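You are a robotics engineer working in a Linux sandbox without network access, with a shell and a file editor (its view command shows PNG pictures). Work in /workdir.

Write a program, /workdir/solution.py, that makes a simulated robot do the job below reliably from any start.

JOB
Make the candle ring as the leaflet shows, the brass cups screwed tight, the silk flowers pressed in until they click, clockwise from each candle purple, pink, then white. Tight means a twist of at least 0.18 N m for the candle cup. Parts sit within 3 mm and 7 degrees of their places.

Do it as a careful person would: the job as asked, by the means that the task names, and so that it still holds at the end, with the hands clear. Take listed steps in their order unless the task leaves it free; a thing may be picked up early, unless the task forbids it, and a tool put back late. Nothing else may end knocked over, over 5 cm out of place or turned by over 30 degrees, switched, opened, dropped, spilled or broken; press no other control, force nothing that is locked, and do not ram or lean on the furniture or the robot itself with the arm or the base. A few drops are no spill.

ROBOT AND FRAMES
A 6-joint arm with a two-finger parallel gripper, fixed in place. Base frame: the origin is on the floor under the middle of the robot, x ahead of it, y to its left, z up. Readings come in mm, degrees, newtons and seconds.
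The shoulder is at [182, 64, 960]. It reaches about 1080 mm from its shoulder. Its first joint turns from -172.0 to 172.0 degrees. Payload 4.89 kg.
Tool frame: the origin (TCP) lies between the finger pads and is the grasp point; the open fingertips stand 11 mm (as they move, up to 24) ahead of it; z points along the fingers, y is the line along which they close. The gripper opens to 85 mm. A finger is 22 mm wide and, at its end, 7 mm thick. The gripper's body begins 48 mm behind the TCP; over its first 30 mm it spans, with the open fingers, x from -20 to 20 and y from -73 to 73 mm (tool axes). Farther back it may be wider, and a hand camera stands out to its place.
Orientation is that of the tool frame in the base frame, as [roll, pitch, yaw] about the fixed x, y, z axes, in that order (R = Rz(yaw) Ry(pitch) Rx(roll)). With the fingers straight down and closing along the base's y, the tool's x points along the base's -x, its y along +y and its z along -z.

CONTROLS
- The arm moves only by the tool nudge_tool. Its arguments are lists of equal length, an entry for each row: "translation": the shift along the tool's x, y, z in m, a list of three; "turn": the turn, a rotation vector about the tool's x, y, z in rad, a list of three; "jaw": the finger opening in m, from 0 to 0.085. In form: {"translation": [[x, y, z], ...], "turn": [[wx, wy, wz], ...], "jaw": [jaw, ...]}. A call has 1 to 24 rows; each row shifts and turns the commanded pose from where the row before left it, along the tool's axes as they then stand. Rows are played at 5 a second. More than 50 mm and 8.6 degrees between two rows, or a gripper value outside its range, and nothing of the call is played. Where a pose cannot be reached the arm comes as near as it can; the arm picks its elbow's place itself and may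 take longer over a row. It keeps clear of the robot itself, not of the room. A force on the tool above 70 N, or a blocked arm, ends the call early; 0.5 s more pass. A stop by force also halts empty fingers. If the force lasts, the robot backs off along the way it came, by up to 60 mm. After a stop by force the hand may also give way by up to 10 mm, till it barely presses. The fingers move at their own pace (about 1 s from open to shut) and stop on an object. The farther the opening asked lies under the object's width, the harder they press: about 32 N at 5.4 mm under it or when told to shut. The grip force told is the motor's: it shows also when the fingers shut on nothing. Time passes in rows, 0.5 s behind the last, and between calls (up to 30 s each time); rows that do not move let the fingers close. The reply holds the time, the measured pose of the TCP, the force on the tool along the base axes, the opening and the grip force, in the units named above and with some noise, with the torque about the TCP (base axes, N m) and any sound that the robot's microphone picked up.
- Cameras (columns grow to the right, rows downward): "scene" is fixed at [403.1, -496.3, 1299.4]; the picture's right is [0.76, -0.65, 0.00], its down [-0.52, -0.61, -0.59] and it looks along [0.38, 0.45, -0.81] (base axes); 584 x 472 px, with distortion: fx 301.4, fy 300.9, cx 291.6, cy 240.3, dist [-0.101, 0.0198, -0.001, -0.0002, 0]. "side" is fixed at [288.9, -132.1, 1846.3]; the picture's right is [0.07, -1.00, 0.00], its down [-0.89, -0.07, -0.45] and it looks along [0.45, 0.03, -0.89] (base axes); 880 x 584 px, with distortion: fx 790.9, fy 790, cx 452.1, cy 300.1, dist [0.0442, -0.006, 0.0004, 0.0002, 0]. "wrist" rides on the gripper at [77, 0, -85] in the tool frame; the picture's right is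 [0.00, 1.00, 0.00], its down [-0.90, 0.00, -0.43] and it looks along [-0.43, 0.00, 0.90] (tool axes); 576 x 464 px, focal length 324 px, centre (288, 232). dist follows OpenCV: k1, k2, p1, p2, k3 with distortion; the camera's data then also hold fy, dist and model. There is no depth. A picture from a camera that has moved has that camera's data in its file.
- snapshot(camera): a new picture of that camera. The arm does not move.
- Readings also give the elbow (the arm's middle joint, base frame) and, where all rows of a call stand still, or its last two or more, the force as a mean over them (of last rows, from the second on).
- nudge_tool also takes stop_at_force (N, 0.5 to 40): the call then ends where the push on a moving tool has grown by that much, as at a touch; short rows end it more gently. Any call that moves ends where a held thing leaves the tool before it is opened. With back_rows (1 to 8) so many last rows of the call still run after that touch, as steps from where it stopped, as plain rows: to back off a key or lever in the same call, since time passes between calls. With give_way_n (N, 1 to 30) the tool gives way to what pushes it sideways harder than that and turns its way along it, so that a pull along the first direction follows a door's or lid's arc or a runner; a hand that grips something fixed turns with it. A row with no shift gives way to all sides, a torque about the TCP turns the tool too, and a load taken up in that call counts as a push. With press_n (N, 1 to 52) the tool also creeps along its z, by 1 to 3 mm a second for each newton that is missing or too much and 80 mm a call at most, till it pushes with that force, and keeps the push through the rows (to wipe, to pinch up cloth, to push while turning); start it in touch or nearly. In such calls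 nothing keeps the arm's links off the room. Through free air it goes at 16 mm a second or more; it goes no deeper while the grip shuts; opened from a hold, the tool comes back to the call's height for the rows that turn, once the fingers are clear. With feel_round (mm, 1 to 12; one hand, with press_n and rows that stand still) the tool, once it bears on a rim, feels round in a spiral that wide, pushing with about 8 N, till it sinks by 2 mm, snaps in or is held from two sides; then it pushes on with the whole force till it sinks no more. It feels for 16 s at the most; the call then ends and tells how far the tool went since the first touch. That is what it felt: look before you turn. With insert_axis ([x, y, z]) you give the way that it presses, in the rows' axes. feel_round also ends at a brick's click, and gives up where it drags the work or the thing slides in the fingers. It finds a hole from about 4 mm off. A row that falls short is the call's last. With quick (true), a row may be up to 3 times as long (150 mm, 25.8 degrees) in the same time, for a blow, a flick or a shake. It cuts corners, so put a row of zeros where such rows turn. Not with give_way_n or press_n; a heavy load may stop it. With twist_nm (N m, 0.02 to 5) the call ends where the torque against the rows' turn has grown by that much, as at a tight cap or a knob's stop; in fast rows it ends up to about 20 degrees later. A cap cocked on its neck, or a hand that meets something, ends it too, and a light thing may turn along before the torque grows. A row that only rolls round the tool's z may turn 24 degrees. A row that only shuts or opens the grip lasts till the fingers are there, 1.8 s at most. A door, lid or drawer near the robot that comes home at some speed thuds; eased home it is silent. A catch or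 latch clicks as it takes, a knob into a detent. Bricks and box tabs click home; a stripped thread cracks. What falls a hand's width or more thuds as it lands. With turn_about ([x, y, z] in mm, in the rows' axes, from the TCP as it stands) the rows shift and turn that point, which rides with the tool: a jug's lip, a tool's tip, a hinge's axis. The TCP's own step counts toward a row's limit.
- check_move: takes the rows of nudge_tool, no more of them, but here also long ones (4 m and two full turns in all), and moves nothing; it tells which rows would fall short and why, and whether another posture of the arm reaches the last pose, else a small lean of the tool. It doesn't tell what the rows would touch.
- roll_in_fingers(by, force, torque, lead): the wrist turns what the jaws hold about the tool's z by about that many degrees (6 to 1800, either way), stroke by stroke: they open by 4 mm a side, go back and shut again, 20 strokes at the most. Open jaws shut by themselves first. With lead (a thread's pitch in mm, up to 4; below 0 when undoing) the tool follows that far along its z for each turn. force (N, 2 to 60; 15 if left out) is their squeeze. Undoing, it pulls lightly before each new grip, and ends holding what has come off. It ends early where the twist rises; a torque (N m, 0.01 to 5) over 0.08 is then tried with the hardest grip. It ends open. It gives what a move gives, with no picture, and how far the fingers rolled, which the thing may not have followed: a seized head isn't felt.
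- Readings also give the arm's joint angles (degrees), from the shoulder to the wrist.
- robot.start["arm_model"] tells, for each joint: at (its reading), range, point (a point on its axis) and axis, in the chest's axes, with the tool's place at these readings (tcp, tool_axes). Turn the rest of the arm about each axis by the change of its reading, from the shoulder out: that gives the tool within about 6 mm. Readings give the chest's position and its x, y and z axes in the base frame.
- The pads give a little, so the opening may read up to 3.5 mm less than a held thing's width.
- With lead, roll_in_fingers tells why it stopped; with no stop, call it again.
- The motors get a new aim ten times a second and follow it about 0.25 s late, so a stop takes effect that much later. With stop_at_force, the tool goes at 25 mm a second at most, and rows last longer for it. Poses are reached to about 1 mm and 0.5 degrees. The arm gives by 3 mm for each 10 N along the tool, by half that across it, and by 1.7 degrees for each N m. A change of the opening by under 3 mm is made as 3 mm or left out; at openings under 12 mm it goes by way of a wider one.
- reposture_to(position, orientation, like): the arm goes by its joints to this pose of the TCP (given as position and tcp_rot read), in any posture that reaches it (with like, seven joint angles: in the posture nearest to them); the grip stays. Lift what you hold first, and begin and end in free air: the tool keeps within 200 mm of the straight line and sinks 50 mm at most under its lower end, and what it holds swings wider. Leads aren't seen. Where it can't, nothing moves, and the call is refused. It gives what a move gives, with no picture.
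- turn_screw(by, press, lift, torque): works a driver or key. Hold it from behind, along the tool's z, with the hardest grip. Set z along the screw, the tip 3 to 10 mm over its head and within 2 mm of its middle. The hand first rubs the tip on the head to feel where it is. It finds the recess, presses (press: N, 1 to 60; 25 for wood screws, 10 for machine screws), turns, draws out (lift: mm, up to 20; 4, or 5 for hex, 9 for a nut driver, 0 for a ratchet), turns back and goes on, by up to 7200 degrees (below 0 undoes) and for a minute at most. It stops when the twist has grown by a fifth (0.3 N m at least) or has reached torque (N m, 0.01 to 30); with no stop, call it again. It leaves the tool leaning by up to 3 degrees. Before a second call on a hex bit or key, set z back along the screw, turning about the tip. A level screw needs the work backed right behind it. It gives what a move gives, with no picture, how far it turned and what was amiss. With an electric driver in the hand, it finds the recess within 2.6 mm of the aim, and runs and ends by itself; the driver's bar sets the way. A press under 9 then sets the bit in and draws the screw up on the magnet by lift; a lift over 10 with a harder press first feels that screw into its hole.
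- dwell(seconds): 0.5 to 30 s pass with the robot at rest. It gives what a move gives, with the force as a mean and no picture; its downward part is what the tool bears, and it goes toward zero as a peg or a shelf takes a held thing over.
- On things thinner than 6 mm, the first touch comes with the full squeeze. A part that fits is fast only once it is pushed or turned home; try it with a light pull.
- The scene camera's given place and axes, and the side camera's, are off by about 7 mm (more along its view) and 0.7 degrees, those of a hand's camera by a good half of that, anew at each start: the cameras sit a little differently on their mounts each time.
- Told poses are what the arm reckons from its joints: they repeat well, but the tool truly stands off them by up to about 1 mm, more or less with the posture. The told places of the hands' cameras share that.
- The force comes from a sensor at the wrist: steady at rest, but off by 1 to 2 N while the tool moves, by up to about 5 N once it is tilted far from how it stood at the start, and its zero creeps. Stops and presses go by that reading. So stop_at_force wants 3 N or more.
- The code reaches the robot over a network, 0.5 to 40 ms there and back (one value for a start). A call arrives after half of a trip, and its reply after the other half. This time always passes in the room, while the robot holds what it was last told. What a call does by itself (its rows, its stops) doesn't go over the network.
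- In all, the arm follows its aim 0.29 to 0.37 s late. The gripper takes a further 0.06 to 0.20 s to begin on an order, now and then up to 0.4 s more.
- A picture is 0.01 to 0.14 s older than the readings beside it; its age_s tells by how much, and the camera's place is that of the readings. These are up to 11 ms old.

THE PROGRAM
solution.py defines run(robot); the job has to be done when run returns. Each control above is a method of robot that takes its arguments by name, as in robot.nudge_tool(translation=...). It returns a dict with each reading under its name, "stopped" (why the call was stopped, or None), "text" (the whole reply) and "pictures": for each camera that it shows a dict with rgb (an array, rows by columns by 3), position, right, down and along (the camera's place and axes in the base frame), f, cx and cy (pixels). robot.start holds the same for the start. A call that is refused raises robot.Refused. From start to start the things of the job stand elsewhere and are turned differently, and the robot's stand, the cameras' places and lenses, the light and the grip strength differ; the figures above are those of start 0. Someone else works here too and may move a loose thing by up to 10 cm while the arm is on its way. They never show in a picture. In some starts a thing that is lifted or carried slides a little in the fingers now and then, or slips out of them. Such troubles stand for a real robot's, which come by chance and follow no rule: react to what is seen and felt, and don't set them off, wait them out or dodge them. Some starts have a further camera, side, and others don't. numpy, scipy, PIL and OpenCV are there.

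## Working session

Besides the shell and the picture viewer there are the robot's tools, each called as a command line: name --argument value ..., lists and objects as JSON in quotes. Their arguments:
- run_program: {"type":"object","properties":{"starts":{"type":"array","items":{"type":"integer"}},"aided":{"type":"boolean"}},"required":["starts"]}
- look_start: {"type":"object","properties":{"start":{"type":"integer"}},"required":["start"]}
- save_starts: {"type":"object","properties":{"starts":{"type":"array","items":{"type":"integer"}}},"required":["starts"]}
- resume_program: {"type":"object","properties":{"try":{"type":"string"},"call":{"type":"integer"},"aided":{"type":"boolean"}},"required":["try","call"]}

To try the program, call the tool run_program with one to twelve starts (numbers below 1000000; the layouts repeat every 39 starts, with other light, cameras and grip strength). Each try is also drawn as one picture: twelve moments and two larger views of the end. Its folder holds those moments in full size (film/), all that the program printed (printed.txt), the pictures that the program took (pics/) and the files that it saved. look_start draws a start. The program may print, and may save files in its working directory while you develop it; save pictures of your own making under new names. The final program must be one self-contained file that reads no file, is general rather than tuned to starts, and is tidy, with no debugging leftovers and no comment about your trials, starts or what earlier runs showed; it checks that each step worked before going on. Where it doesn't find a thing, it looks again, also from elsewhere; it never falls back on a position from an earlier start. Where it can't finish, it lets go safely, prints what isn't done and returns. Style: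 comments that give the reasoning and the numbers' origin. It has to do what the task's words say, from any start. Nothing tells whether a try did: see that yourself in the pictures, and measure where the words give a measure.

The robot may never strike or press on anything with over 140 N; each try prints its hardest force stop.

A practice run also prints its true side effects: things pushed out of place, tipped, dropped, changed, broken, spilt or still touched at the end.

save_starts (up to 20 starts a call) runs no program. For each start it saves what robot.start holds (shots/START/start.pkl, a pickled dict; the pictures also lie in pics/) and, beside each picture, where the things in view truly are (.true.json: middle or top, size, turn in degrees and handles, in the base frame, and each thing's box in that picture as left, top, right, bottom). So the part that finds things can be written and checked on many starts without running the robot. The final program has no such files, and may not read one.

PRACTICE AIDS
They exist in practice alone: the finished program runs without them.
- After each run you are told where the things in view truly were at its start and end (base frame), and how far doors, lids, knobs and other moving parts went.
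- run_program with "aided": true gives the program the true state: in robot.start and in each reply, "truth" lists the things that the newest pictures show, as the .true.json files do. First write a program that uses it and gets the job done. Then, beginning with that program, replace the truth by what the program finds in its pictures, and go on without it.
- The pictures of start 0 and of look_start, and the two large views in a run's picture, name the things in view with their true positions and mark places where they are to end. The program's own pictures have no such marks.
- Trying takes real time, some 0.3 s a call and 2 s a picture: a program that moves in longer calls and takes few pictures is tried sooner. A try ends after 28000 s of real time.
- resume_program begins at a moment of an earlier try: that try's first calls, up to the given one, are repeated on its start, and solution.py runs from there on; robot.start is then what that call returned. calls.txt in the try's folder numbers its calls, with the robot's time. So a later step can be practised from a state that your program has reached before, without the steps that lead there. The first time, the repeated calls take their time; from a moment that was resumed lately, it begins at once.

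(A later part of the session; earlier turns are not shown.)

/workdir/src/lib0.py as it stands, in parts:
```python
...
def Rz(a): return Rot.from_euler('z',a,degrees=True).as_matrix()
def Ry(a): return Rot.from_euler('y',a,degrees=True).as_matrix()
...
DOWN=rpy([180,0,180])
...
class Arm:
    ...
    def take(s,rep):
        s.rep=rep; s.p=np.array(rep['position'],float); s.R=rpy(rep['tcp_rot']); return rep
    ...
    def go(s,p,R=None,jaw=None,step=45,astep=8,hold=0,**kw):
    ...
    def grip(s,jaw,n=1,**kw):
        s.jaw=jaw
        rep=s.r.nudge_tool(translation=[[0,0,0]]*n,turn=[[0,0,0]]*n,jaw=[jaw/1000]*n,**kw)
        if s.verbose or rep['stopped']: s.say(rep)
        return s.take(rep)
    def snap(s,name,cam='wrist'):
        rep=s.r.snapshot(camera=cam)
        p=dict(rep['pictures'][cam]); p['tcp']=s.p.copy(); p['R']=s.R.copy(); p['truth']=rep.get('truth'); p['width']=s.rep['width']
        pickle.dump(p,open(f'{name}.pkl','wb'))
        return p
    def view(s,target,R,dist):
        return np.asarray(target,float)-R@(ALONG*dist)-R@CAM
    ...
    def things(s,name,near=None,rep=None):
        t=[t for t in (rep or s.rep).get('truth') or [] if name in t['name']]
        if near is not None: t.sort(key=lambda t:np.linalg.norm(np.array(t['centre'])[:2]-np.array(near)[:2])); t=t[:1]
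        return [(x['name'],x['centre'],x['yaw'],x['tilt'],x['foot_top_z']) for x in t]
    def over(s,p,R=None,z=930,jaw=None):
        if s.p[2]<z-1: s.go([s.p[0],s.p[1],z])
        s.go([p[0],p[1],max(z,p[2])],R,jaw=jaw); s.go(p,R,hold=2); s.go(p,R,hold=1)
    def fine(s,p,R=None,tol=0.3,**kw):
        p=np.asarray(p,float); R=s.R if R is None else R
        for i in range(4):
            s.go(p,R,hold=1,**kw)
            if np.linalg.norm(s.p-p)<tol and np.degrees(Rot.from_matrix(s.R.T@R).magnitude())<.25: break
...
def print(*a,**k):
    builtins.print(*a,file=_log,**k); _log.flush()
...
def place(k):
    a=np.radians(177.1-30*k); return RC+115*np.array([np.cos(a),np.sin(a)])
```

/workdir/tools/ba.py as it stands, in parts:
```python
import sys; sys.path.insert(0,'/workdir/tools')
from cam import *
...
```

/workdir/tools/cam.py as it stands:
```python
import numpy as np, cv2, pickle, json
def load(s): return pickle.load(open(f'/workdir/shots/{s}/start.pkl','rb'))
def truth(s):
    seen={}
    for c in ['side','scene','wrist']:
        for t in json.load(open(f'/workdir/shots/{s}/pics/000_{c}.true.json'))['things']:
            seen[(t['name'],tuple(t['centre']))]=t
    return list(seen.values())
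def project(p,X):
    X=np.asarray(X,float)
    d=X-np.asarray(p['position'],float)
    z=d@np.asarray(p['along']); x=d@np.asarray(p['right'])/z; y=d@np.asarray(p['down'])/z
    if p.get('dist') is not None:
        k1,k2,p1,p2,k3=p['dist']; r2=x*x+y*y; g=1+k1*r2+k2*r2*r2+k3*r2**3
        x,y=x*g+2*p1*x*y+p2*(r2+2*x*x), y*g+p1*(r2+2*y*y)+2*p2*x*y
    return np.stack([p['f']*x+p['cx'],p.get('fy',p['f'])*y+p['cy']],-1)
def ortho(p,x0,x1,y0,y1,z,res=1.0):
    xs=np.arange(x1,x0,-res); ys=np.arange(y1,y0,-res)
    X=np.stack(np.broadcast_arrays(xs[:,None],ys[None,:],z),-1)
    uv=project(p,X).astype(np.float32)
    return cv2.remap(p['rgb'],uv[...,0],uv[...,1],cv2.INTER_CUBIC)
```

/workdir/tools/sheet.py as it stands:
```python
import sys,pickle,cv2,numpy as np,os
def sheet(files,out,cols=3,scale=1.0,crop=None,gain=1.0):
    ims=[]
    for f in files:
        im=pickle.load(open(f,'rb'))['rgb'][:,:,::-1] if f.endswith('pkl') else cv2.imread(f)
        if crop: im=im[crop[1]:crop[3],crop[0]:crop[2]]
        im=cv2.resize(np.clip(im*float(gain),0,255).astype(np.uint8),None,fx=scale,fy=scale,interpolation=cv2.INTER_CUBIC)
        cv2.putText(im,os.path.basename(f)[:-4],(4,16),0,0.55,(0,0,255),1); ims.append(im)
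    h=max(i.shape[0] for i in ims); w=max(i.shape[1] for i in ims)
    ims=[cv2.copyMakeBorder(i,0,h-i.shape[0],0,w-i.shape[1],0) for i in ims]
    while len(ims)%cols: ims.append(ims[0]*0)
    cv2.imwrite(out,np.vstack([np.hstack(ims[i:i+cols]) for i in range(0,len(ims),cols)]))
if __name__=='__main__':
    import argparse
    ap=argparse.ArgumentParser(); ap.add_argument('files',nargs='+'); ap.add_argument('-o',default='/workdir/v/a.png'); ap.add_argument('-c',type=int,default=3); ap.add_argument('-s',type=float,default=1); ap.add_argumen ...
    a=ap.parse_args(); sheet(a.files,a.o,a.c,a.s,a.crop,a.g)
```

```bash
cd /workdir/runs/005_start0; sed -e 's/silk chrysanthemum/ch/; s/tcp_rot.*ft_force/F/; s/| mean force[^|]*//' log.txt | cut -c1-230;  python3 ../../tools/sheet.py chrys9.pkl chrys20.pkl white20.pkl rose0.pkl rose1.pkl rose2.pkl rose3.pkl collar1.pkl collar2.pkl -c 3 --crop 100 100 476 464 -s 1.3
```

```text
>> clock: 10.3 | position: [704.5, -354.5, 811.5] | F: [0.3, -0.4, 1.0] | moment: [0.04, 0.01, 0.0] | width: 0.0 | grip_force: 25.9 | stopped in row 1: the held thing left the tool; the commanded pose is now the measured one STOP:
chrys depth 3 tipz 787.2004293505204 w 0.0 25.9 [0.3, -0.4, 1.0] [('ch', [705.0, -344.0, 767.0], -91.0, 1, [745.0, 789.0])]
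>> clock: 15.3 | position: [705.4, -353.6, 812.0] | F: [-0.5, 0.5, 1.8] | moment: [0.01, -0.02, -0.02] | width: 0.0 | grip_force: 22.1 | stopped in row 2: the held thing left the tool; the commanded pose is now the measured one ST
chrys depth 6 tipz 787.7004293505204 w 0.0 22.1 [-0.5, 0.5, 1.8] [('ch', [706.0, -359.0, 767.0], -90.0, 0, [746.0, 788.0])]
chrys depth 9 tipz 785.4342174702201 w 29.7 28.3 [-1.0, -3.1, 13.3] [('ch', [707.0, -353.0, 768.0], -88.0, 9, [742.0, 793.0])]
chrys depth 12 tipz 782.0385702490744 w 38.4 26.5 [-1.0, 2.7, 12.1] [('ch', [708.0, -351.0, 767.0], -93.0, 5, [743.0, 792.0])]
chrys depth 16 tipz 775.8581946518136 w 52.5 31.6 [-1.3, -0.6, 4.1] [('ch', [709.0, -354.0, 767.0], -88.0, 2, [745.0, 789.0])]
chrys depth 20 tipz 770.1162338124553 w 52.8 31.4 [0.2, -0.4, 0.1] [('ch', [709.0, -354.0, 767.0], -88.0, 1, [746.0, 789.0])]
chrys depth 25 tipz 765.4162338124553 w 52.8 31.5 [0.0, 0.1, 0.0] [('ch', [709.0, -354.0, 767.0], -88.0, 0, [746.0, 788.0])]
>> clock: 71.8 | position: [704.4, -270.7, 841.1] | F: [0.1, -0.2, 0.7] | moment: [0.04, 0.0, -0.02] | width: 0.0 | grip_force: 25.7 | stopped in row 1: the held thing left the tool; the commanded pose is now the measured one STOP
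white depth 3 tipz 816.8004293505204 w 0.0 25.7 [0.1, -0.2, 0.7] [('ch', [626.0, -273.0, 767.0], -90.0, 0, [746.0, 788.0])]
white depth 6 tipz 816.1004293505204 w 0.0 22.0 [0.9, -0.2, 13.8] [('ch', [626.0, -273.0, 767.0], -90.0, 0, [746.0, 788.0])]
white depth 10 tipz 810.8769938834175 w 15.9 31.8 [0.4, 0.9, 13.0] [('ch', [626.0, -273.0, 767.0], -90.0, 0, [746.0, 788.0])]
white depth 15 tipz 804.2673001849026 w 33.3 30.9 [1.3, 0.5, 7.4] [('ch', [626.0, -273.0, 767.0], -90.0, 0, [746.0, 788.0])]
white depth 20 tipz 801.1758705587114 w 38.7 32.0 [0.8, -0.8, 8.9] [('ch', [624.0, -273.0, 767.0], -90.0, 0, [746.0, 788.0])]
white depth 25 tipz 793.4980948387613 w 48.9 31.1 [0.0, -0.8, -0.3] [('ch', [624.0, -273.0, 767.0], -90.0, 0, [746.0, 788.0])]
white depth 30 tipz 788.3581946518136 w 52.5 31.5 [-0.1, -0.9, 0.1] [('ch', [624.0, -273.0, 767.0], -90.0, 0, [746.0, 788.0])]
white depth 36 tipz 783.3581946518136 w 52.5 31.3 [-0.4, -0.1, 2.9] [('ch', [624.0, -273.0, 767.0], -90.0, 0, [746.0, 788.0])]
white depth 45 tipz 773.6581946518137 w 52.5 31.3 [0.3, -0.9, 0.2] [('ch', [624.0, -273.0, 767.0], -90.0, 0, [746.0, 788.0])]
rose 51.6 [('silk rose', [774.0, -539.0, 771.0], -58.0, 1, [740.0, 803.0])]
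[('silk rose', [774.0, -540.0, 841.0], -58.0, 1, [809.0, 872.0])] [ 773.5 -541.5  870.1]
>> clock: 143.8 | position: [773.4, -541.4, 890.0] | F: [0.2, -0.4, -0.4] | moment: [0.06, 0.03, -0.01] | width: 51.6 | grip_force: 31.4 
>> clock: 147.4 | position: [701.4, 46.6, 890.4] | F: [0.3, -0.4, 0.5] | moment: [0.06, 0.02, 0.0] | width: 51.6 | grip_force: 30.9 
>> clock: 148.7 | position: [703.8, 47.2, 849.5] | F: [0.2, -0.4, 0.0] | moment: [0.05, 0.01, 0.0] | width: 51.6 | grip_force: 31.6 
>> clock: 149.8 | position: [703.9, 46.0, 850.6] | F: [0.2, -0.3, 0.2] | moment: [0.03, 0.03, -0.01] | width: 51.6 | grip_force: 31.6 
>> clock: 150.9 | position: [703.4, 46.7, 837.8] | F: [-0.1, 0.1, 0.9] | moment: [0.0, -0.02, 0.0] | width: 51.6 | grip_force: 31.6 
>> clock: 152.0 | position: [703.6, 46.7, 837.8] | F: [0.7, 0.0, 1.1] | moment: [-0.03, -0.04, 0.0] | width: 51.3 | grip_force: 32.0 
>> clock: 153.2 | position: [704.0, 46.1, 837.7] | F: [0.1, 0.0, 0.4] | moment: [0.01, 0.01, -0.01] | width: 51.3 | grip_force: 31.7 
>> clock: 154.3 | position: [703.9, 46.3, 837.6] | F: [0.4, -0.3, 0.3] | moment: [0.06, 0.05, -0.01] | width: 51.3 | grip_force: 31.2 
[('silk rose', [704.0, 48.0, 809.0], -58.0, 1, [777.0, 840.0])]
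>> clock: 155.6 | position: [703.8, 47.0, 837.1] | F: [-0.2, -2.5, 3.2] | moment: [-0.04, 0.0, 0.0] | width: 51.3 | grip_force: 31.7 
[('silk rose', [704.0, 48.0, 808.0], -58.0, 1, [776.0, 840.0])]
>> clock: 156.9 | position: [704.6, 46.3, 836.0] | F: [1.3, -3.0, 4.2] | moment: [-0.1, -0.19, 0.01] | width: 51.3 | grip_force: 31.6 
[('silk rose', [705.0, 48.0, 807.0], -58.0, 1, [775.0, 838.0])]
>> clock: 158.3 | position: [704.4, 46.1, 835.7] | F: [3.2, -1.7, 7.1] | moment: [-0.11, -0.18, -0.01] | width: 51.3 | grip_force: 31.4 
[('silk rose', [705.0, 48.0, 807.0], -58.0, 1, [775.0, 838.0])]
>> clock: 159.6 | position: [703.0, 45.9, 830.3] | F: [3.5, -3.6, 1.8] | moment: [-0.12, -0.19, 0.0] | width: 51.3 | grip_force: 31.6 
[('silk rose', [704.0, 47.0, 802.0], -59.0, 3, [769.0, 835.0])]
>> clock: 160.9 | position: [703.4, 46.3, 828.8] | F: [2.0, -5.3, 1.4] | moment: [-0.18, -0.11, 0.0] | width: 51.3 | grip_force: 31.0 
[('silk rose', [704.0, 48.0, 800.0], -58.0, 3, [767.0, 833.0])]
>> clock: 162.2 | position: [703.3, 46.4, 826.8] | F: [0.2, -7.6, 3.5] | moment: [-0.32, 0.05, 0.0] | width: 51.3 | grip_force: 31.7 
[('silk rose', [704.0, 48.0, 798.0], -59.0, 3, [765.0, 831.0])]
>> clock: 163.5 | position: [703.1, 46.0, 826.0] | F: [0.0, -8.0, 4.7] | moment: [-0.23, 0.1, -0.01] | width: 51.3 | grip_force: 31.9 
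[('silk rose', [704.0, 48.0, 797.0], -58.0, 3, [764.0, 830.0])]
>> clock: 164.8 | position: [704.1, 46.3, 825.1] | F: [-1.2, -8.6, 7.0] | moment: [-0.4, 0.13, 0.0] | width: 51.3 | grip_force: 31.8 
[('silk rose', [705.0, 48.0, 796.0], -58.0, 2, [764.0, 829.0])]
>> clock: 166.2 | position: [704.8, 45.9, 824.5] | F: [0.0, -11.4, 10.4] | moment: [-0.39, 0.13, -0.03] | width: 51.3 | grip_force: 31.3 | heard: snap 
[('silk rose', [705.0, 47.0, 795.0], -58.0, 1, [764.0, 827.0])]
>> clock: 167.5 | position: [704.7, 46.0, 824.5] | F: [2.9, -11.8, 12.0] | moment: [-0.28, 0.04, -0.23] | width: 51.3 | grip_force: 31.1 
[('silk rose', [705.0, 47.0, 795.0], -58.0, 1, [764.0, 827.0])]
>> clock: 168.8 | position: [704.8, 46.0, 824.5] | F: [4.2, -14.3, 15.5] | moment: [-0.06, -0.05, -0.27] | width: 51.3 | grip_force: 31.7 
[('silk rose', [705.0, 47.0, 795.0], -58.0, 1, [764.0, 827.0])]
>> clock: 170.1 | position: [704.8, 46.0, 824.5] | F: [5.7, -15.9, 19.2] | moment: [-0.07, 0.02, -0.35] | width: 51.3 | grip_force: 31.3 
[('silk rose', [705.0, 47.0, 795.0], -58.0, 1, [764.0, 827.0])]
>> clock: 172.3 | position: [705.0, 45.8, 824.5] | F: [-0.1, -0.3, 0.4] | moment: [0.03, -0.03, 0.0] | width: 70.8 | grip_force: 0.0 
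>> clock: 173.4 | position: [700.7, 52.0, 873.6] | F: [0.2, -0.1, -0.6] | moment: [0.01, 0.03, -0.02] | width: 70.8 | grip_force: 0.0 
[('silk rose', [706.0, 47.0, 795.0], -58.0, 0, [764.0, 826.0])] [('moss ring', [755.0, -55.0, 761.0], 87.0, 0, [740.0, 782.0])]
>> clock: 174.3 | position: [701.0, 51.6, 890.3] | F: [0.3, -0.4, -0.5] | moment: [0.06, 0.04, -0.02] | width: 70.8 | grip_force: 0.1 
>> clock: 175.9 | position: [615.2, 170.8, 890.0] | F: [0.2, -0.6, 0.0] | moment: [0.1, 0.02, -0.01] | width: 35.7 | grip_force: 0.0 
>> clock: 177.6 | position: [616.7, 171.1, 799.6] | F: [-0.5, -0.3, 0.3] | moment: [0.04, -0.08, 0.01] | width: 35.7 | grip_force: 0.0 
>> clock: 178.7 | position: [615.8, 170.8, 799.9] | F: [0.1, -0.3, 0.1] | moment: [0.04, 0.0, 0.01] | width: 35.7 | grip_force: 0.0 
>> clock: 179.8 | position: [616.1, 172.0, 771.2] | F: [0.0, -0.2, 1.5] | moment: [0.06, -0.03, 0.01] | width: 35.7 | grip_force: 0.4 
>> clock: 180.9 | position: [616.0, 170.5, 771.2] | F: [-0.2, 0.5, 3.2] | moment: [0.08, 0.0, 0.0] | width: 35.7 | grip_force: 0.7 
>> clock: 182.0 | position: [616.0, 170.5, 771.2] | F: [-0.2, 0.9, 3.1] | moment: [0.02, 0.0, 0.0] | width: 35.7 | grip_force: 0.1 
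>> clock: 183.2 | position: [615.9, 170.6, 771.2] | F: [-1.0, 0.3, 5.7] | moment: [0.08, 0.01, 0.0] | width: 35.7 | grip_force: 0.4 
>> clock: 185.1 | position: [616.4, 171.4, 770.5] | F: [-0.4, -0.6, 4.7] | moment: [0.06, 0.03, 0.02] | width: 21.6 | grip_force: 32.2 
>> clock: 186.2 | position: [615.0, 172.0, 858.1] | F: [0.2, -0.2, 0.1] | moment: [0.03, 0.02, -0.02] | width: 21.6 | grip_force: 31.8 
[('leaf collar', [615.0, 172.0, 833.0], 170.0, 0, [827.0, 840.0])]
>> clock: 187.1 | position: [615.1, 171.8, 860.8] | F: [0.5, -0.6, -0.4] | moment: [0.08, 0.06, -0.02] | width: 21.6 | grip_force: 31.5 
>> clock: 188.8 | position: [641.5, -50.7, 859.8] | F: [-0.2, 0.3, 0.0] | moment: [-0.06, -0.03, -0.01] | width: 21.6 | grip_force: 32.8 
>> clock: 190.2 | position: [641.1, -49.1, 830.1] | F: [-0.2, 0.1, 0.2] | moment: [-0.01, -0.04, 0.01] | width: 21.6 | grip_force: 31.6 
>> clock: 191.3 | position: [642.0, -49.9, 830.2] | F: [-0.5, -0.2, -0.2] | moment: [0.01, -0.08, 0.0] | width: 21.6 | grip_force: 32.1 
>> clock: 192.4 | position: [640.8, -50.3, 814.5] | F: [-0.5, -0.1, 0.6] | moment: [0.0, -0.08, 0.0] | width: 21.6 | grip_force: 32.1 
>> clock: 193.5 | position: [640.8, -50.0, 815.8] | F: [-0.3, -0.4, 0.5] | moment: [0.04, -0.06, 0.0] | width: 21.6 | grip_force: 32.2 
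>> clock: 194.6 | position: [640.8, -50.0, 815.7] | F: [-0.7, -0.5, 0.2] | moment: [0.06, -0.12, 0.0] | width: 21.6 | grip_force: 31.8 
>> clock: 195.7 | position: [641.9, -50.1, 815.8] | F: [-0.1, -0.6, -0.3] | moment: [0.08, -0.02, -0.01] | width: 21.6 | grip_force: 31.8 
[('leaf collar', [642.0, -50.0, 791.0], 170.0, 1, [784.0, 798.0])]
>> clock: 198.4 | position: [641.0, -49.6, 792.6] | F: [0.1, -0.3, 0.8] | moment: [0.04, -0.02, 0.01] | width: 21.6 | grip_force: 32.0 | stopped in row 9: the force on the tool changed by as much as was asked; the commanded pose n
[('leaf collar', [641.0, -49.0, 768.0], 170.0, 0, [762.0, 774.0])]
>> clock: 199.8 | position: [641.0, -49.6, 793.1] | F: [0.2, -0.1, 1.7] | moment: [-0.01, 0.01, -0.01] | width: 36.3 | grip_force: 0.0 
>> clock: 200.9 | position: [641.2, -49.7, 852.7] | F: [0.2, -0.3, -0.4] | moment: [0.04, 0.02, -0.02] | width: 36.3 | grip_force: 0.1 
[('leaf collar', [641.0, -49.0, 768.0], 170.0, 0, [762.0, 774.0])] [('moss ring', [755.0, -55.0, 761.0], 87.0, 0, [740.0, 782.0])]
```

View /workdir/v/a.png

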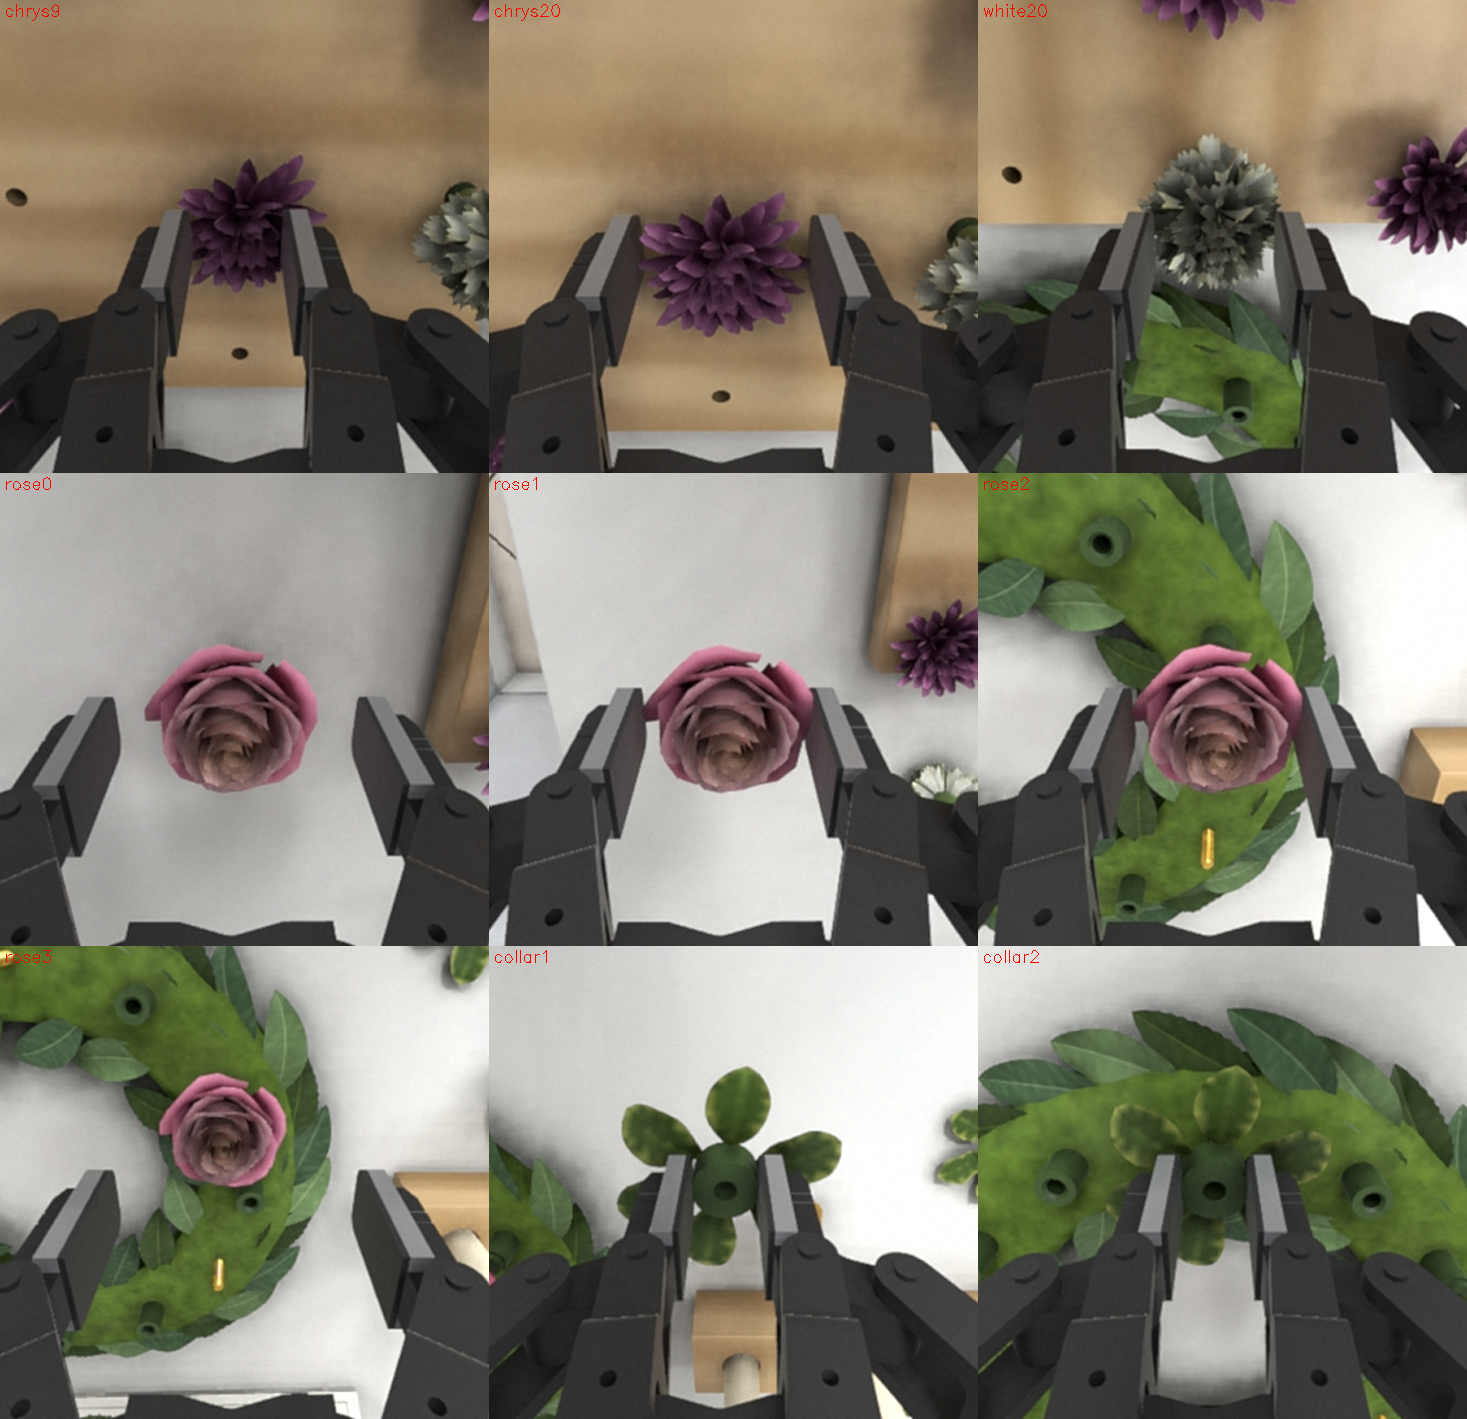

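```bash
cd /workdir
cat >> src/lib0.py <<'EOF'
def ori(psi,phi=0): return Rz(psi)@Ry(-phi)@DOWN
def rel(a,d,n=1,**kw):
    rep=a.r.nudge_tool(translation=[(a.R.T@np.asarray(d,float)/1000/n).tolist()]*n,turn=[[0,0,0]]*n,jaw=[a.jaw/1000]*n,**kw)
    return a.take(rep)
def brief(a,tag,extra=''):
    r=a.rep; std={'stopped','text','clock','position','tcp_rot','ft_force','moment','width','grip_force','joint angles','elbow',"joints allow a turn about the tool's z of",'chest position','chest axes','truth','pictures','mean force'}
    lines=[l for l in r['text'].split('\n') if l.split(':')[0] not in std]
    print(tag,r['clock'],a.p,'F',r['ft_force'],'M',r['moment'],'w',r['width'],r['grip_force'],lines,extra)
EOF
cat > src/e4.py <<'EOF'
def run(robot):
    a=Arm(robot)
    a.go([600,-200,950],DOWN)
    for n,t in [('w1',[640,-500,775]),('w2',[885,-400,775])]:
        for psi in [-90,0,60]:
            R=ori(psi); a.over(a.view(t,R,200),R,z=880); a.snap(f'{n}_{psi}')
    xy=[616,171]
    a.over([*xy,800],DOWN,z=900,jaw=36); a.fine([*xy,772],DOWN); a.grip(0,n=2); a.go([*xy,860])
    q=place(0)
    a.over([*q,830],DOWN,z=860); a.fine([*q,782+7+24.3+3],DOWN)
    rel(a,[0,0,-26],9,stop_at_force=4); a.grip(36); rel(a,[0,0,90],2)
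    # cup
    c=np.array([990,226,754.]); ax=Rz(-76)@[1,0,0]
    R=ori(104,-45); g=c-ax*5
    a.go([a.p[0],a.p[1],960]); a.go([900,226,980],ori(52)); a.go([990,226,960],ori(104),jaw=50); a.go([990,260,900],R)
    P=g-R[:,2]*(24.3-6)
    a.go(P-R[:,2]*40,R); a.snap('cup0'); a.fine(P,R); brief(a,'at cup',a.rep['joint angles']); a.snap('side0','side')
    a.grip(0,n=2); brief(a,'grip',a.things('cup',c))
    rel(a,[0,0,190],4); a.snap('cup1'); 
    foot=R.T@(c+ax*18-P)
    R2=ori(104,45)
    a.go([900,200,1000],ori(104,0)); a.go([600,171,980],ori(104,0)); a.go([600,171,900],R2)
    P2=np.array([616,171,740.])-R2@foot
    a.go(P2+[0,0,30],R2); a.fine(P2+[0,0,5],R2); brief(a,'above',a.things('cup',P2)); a.snap('cup2'); a.snap('side1','side'); a.snap('scene1','scene')
    rel(a,[0,0,-10],5,stop_at_force=3); brief(a,'down',a.things('cup',P2))
    a.grip(45); rel(a,-R2[:,2]*50,2); brief(a,'left',a.things('cup',P2)); rel(a,[0,0,80],2)
    t=a.things('cup',P2)[0][1]
    a.go([t[0],t[1],870],ori(52)); a.go([t[0],t[1],840],DOWN); a.snap('cup3'); a.fine([t[0],t[1],776-20+24.3],DOWN); a.grip(0,n=2); brief(a,'grip',a.things('cup',P2))
    rel(a,[0,0,90],2); a.snap('cup4')
    a.over([*q,840],DOWN,z=870); a.fine([*q,782+16+24.3+3],DOWN); brief(a,'over',a.things('cup',q))
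    rel(a,[0,0,-14],7,stop_at_force=5); brief(a,'touch',a.things('cup',q)); a.snap('cup5')
    for i in range(3):
        a.take(robot.roll_in_fingers(by=720,force=25,torque=0.25,lead=1.0)); brief(a,'roll',a.things('cup',q)+a.things('ring')+a.things('collar',q))
    a.snap('cup6')
EOF
cat src/lib0.py src/e4.py > solution.py
```

```text
(no output)
```

run_program --starts '[0]' --aided true

```text
start 0: the program ran to its end; ended at 150 s after 102 calls; force stops 0; side effects: cr cup2 on the floor; picture: runs/006_start0/film.png
truly, at the start (base frame, mm): moss ring middle [755.0, -55.0, 761.0], turned 87.0 degrees; leaf collar middle [616.0, 171.0, 746.0], turned 169.0 degrees; dinner candle middle [793.0, 340.0, 811.0], turned -90.0 degrees; leaf collar middle [884.0, 347.0, 746.0], turned -77.0 degrees; dinner candle middle [793.0, 260.0, 811.0], turned -90.0 degrees; leaf collar middle [652.0, 323.0, 746.0], turned 60.0 degrees; dinner candle middle [793.0, 180.0, 811.0], turned -90.0 degrees; candle cup middle [990.0, 226.0, 754.0], turned -76.0 degrees; candle cup middle [963.0, 295.0, 754.0], turned -157.0 degrees; candle cup middle [707.0, 212.0, 754.0], turned 4.0 degrees; silk chrysanthemum middle [622.0, -272.0, 767.0], turned -90.0 degrees; silk chrysanthemum middle [704.0, -354.0, 767.0], turned -90.0 degrees; silk chrysanthemum middle [786.0, -436.0, 767.0], turned -90.0 degrees; silk rose middle [585.0, -402.0, 771.0], turned -72.0 degrees; silk rose middle [773.0, -541.0, 771.0], turned -58.0 degrees; silk rose middle [914.0, -323.0, 771.0], turned 151.0 degrees
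truly, at the end (base frame, mm): moss ring middle [755.0, -55.0, 761.0], turned 87.0 degrees; leaf collar middle [643.0, -49.0, 768.0], turned 162.0 degrees; dinner candle middle [793.0, 340.0, 811.0], turned -90.0 degrees; leaf collar middle [884.0, 347.0, 746.0], turned -77.0 degrees; dinner candle middle [793.0, 260.0, 811.0], turned -90.0 degrees; leaf collar middle [652.0, 323.0, 746.0], turned 60.0 degrees; dinner candle middle [793.0, 180.0, 811.0], turned -90.0 degrees; candle cup middle [990.0, 226.0, 754.0], turned -76.0 degrees; candle cup middle [963.0, 295.0, 754.0], turned -157.0 degrees; candle cup middle [382.0, 23.0, 14.0], turned 106.0 degrees; silk chrysanthemum middle [622.0, -272.0, 767.0], turned -90.0 degrees; silk chrysanthemum middle [704.0, -354.0, 767.0], turned -90.0 degrees; silk chrysanthemum middle [786.0, -436.0, 767.0], turned -90.0 degrees; silk rose middle [585.0, -402.0, 771.0], turned -72.0 degrees; silk rose middle [773.0, -541.0, 771.0], turned -58.0 degrees; silk rose middle [914.0, -323.0, 771.0], turned 151.0 degrees
```

```bash
cd /workdir/runs/006_start0; cut -c1-420 log.txt;  python3 ../../tools/sheet.py cup0.pkl cup1.pkl cup2.pkl cup3.pkl side0.pkl side1.pkl scene1.pkl cup5.pkl -c 3  -s 0.75
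```

```text
at cup 79.9 [924.  227.4 931.8] F [-0.1, -0.7, 0.4] M [0.11, -0.02, 0.0] w 50.1 0.0 ['out of reach, approached as far as the arm can: row 1 (row 1: joint 3 at its end (1 is at the shoulder); short by 18.0 mm and 5.0 degrees)'] [8.6, 74.5, 0.0, 1.1, 75.4, 99.2, -62.6]
grip 81.7 [924.  227.4 931.8] F [0.2, -0.9, 0.5] M [0.13, 0.02, 0.0] w 0.0 25.0 [] [('candle cup', [990.0, 226.0, 754.0], -76.0, 90, [740.0, 768.0])]
above 94.3 [618.9 158.6 781.1] F [0.1, -0.1, -0.4] M [0.07, 0.04, 0.0] w 0.0 24.3 [] [('candle cup', [707.0, 212.0, 754.0], 4.0, 90, [740.0, 768.0])]
down 96.2 [618.8 158.3 770.9] F [-0.5, 0.0, 0.1] M [0.0, -0.03, -0.07] w 0.0 24.7 [] [('candle cup', [707.0, 212.0, 754.0], 4.0, 90, [740.0, 768.0])]
left 98.8 [626.9 123.8 806.1] F [-0.2, 0.3, 0.2] M [-0.04, 0.01, -0.04] w 44.7 0.0 [] [('candle cup', [707.0, 212.0, 754.0], 4.0, 90, [740.0, 768.0])]
grip 111.0 [706.4 213.  780.3] F [-0.1, 0.2, 1.2] M [0.06, 0.03, -0.01] w 25.5 31.6 [] [('candle cup', [708.0, 213.0, 754.0], 90.0, 90, [740.0, 768.0])]
over 121.1 [640.4 -50.6 825.1] F [0.1, -0.3, -0.8] M [0.06, 0.02, 0.0] w 25.5 31.1 [] [('candle cup', [643.0, -50.0, 799.0], 109.0, 90, [784.0, 813.0])]
touch 122.5 [640.6 -50.5 822.4] F [0.1, 0.3, 0.4] M [-0.01, -0.01, 0.01] w 25.5 32.1 ["stopped in row 4: the force on the tool changed by as much as was asked; the commanded pose now lies on the row's line, as far along as the tool got"] [('candle cup', [643.0, -50.0, 796.0], 109.0, 90, [782.0, 811.0])]
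roll 145.2 [641.2 -49.8 819.4] F [-0.1, -0.4, 0.3] M [0.06, -0.02, 0.0] w 0.0 26.3 ['heard: thud', 'fingers rolled: 170.0', 'strokes: 2'] [('candle cup', [382.0, 23.0, 14.0], 106.0, 90, [-1.0, 29.0]), ('moss ring', [755.0, -55.0, 761.0], 87.0, 0, [740.0, 782.0]), ('leaf collar', [643.0, -49.0, 768.0], 162.0, 0, [762.0, 774.0])]
roll 147.5 [641.2 -49.8 819.4] F [0.1, 0.1, 0.0] M [-0.01, 0.01, -0.01] w 0.0 26.0 ['fingers rolled: 0.0', 'strokes: 0'] [('candle cup', [382.0, 23.0, 14.0], 106.0, 90, [-1.0, 29.0]), ('moss ring', [755.0, -55.0, 761.0], 87.0, 0, [740.0, 782.0]), ('leaf collar', [643.0, -49.0, 768.0], 162.0, 0, [762.0, 774.0])]
roll 149.7 [641.2 -49.8 819.4] F [0.0, -0.5, 0.0] M [0.06, 0.0, 0.0] w 0.0 25.2 ['fingers rolled: 0.0', 'strokes: 0'] [('candle cup', [382.0, 23.0, 14.0], 106.0, 90, [-1.0, 29.0]), ('moss ring', [755.0, -55.0, 761.0], 87.0, 0, [740.0, 782.0]), ('leaf collar', [643.0, -49.0, 768.0], 162.0, 0, [762.0, 774.0])]
```

View /workdir/v/a.png

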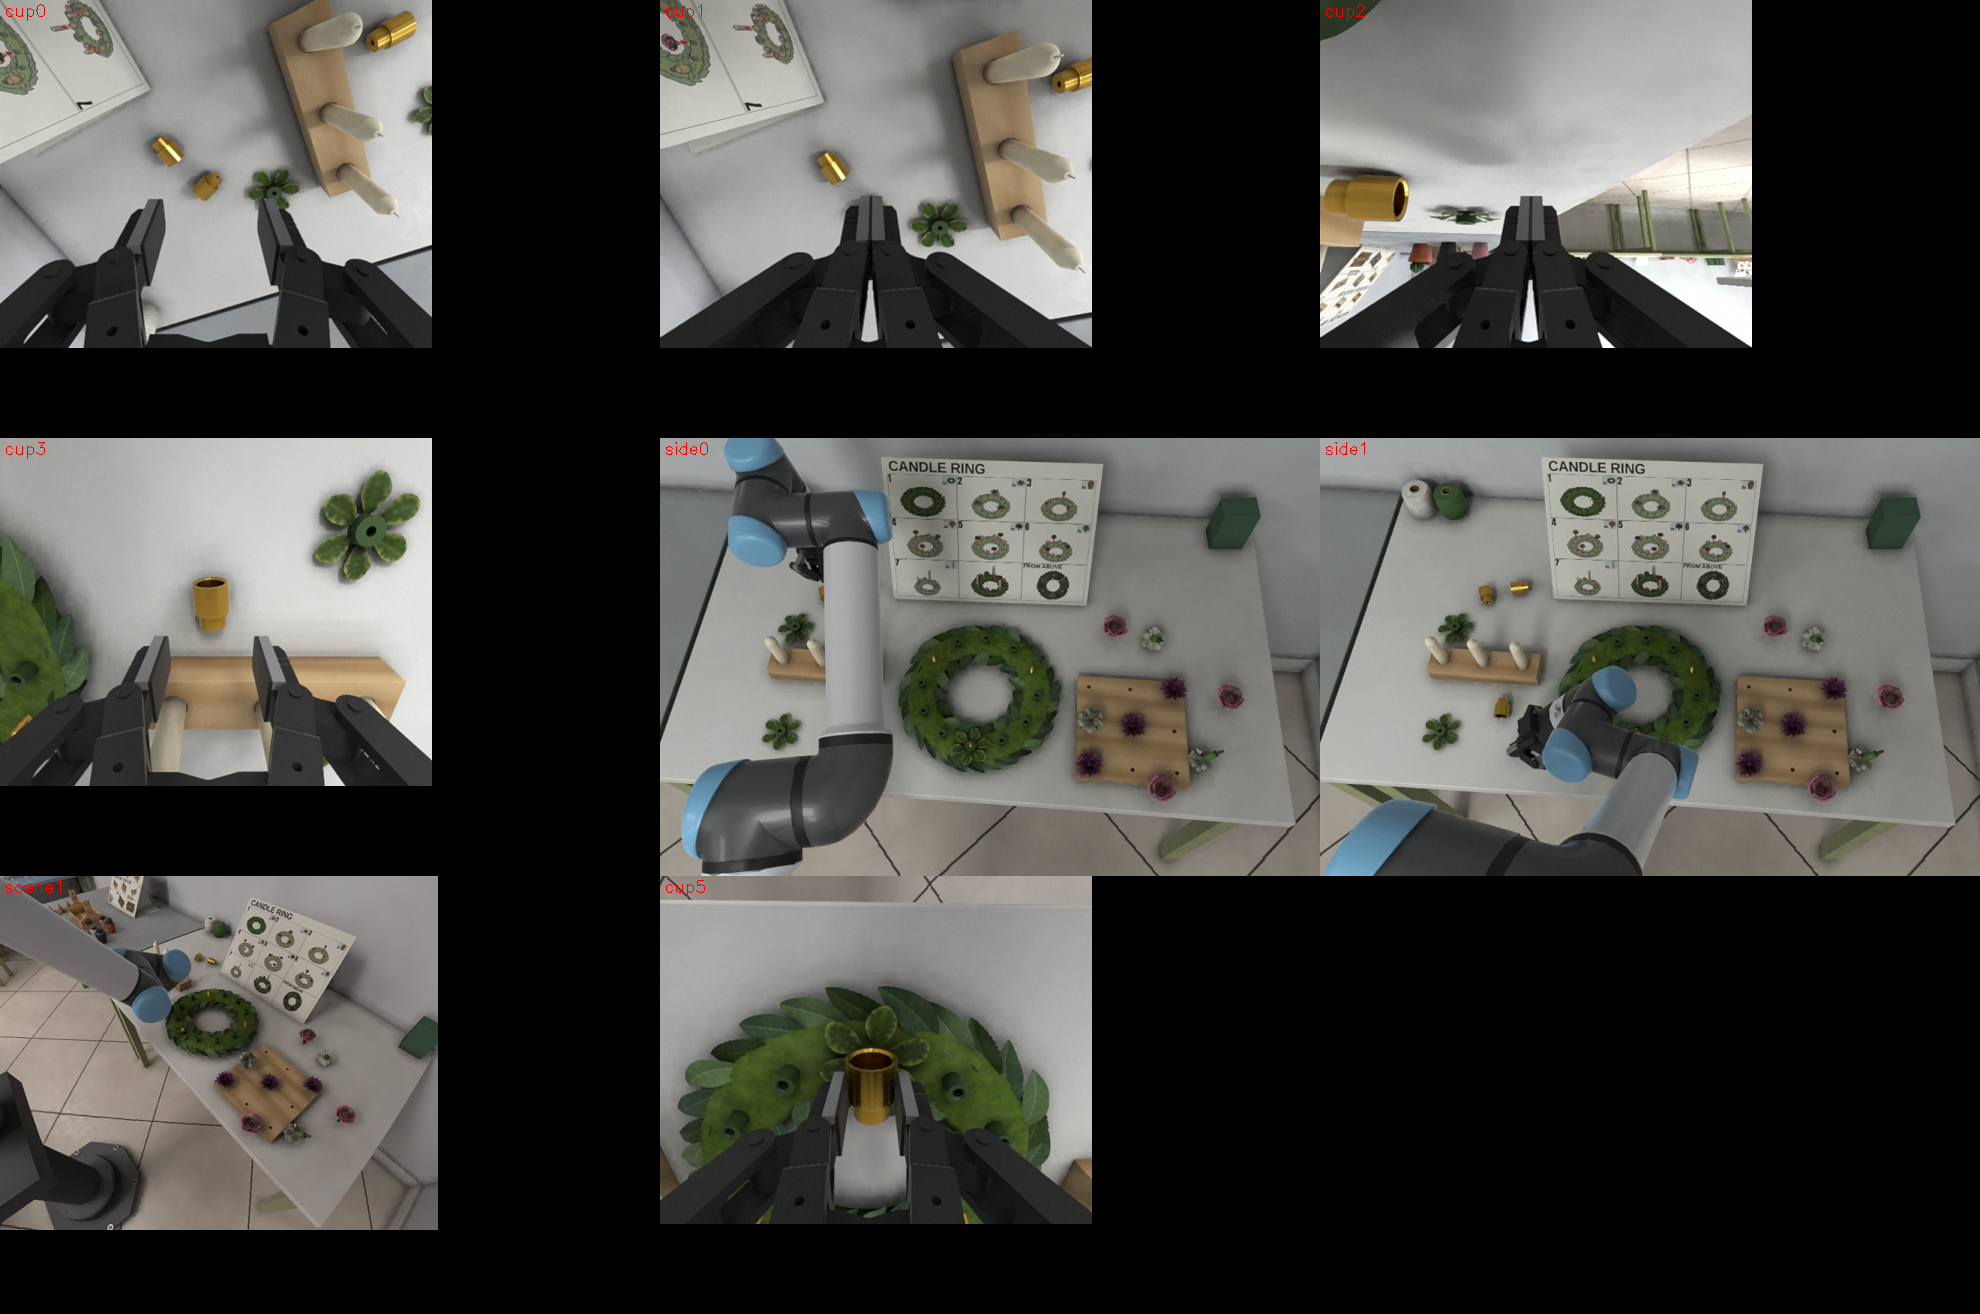

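```bash
cd /workdir
python3 - <<'EOF'
import sys; sys.path.insert(0,'/workdir/tools')
from cam import *
ims=[]
for s in range(0,39):
    d=load(s); r=[t for t in truth(s) if t['name']=='moss ring'][0]['centre']
    im=ortho(d['pictures']['side'],r[0]-280,r[0]+620,r[1]-700,r[1]+720,740,4.4)[:,:,::-1].copy()
    im=np.clip(im*1.3,0,255).astype(np.uint8)
    cv2.putText(im,str(s),(5,20),0,.7,(0,0,255),2); ims.append(im)
ims=ims[:36]
cv2.imwrite('v/a.png',np.vstack([np.hstack(ims[i:i+6]) for i in range(0,36,6)]))
EOF
cd runs/006_start0;  python3 ../../tools/sheet.py w1_*.pkl w2_*.pkl -c 3 --crop 208 152 368 312 -s 3 -o /workdir/v/b.png
```

```text
(no output)
```

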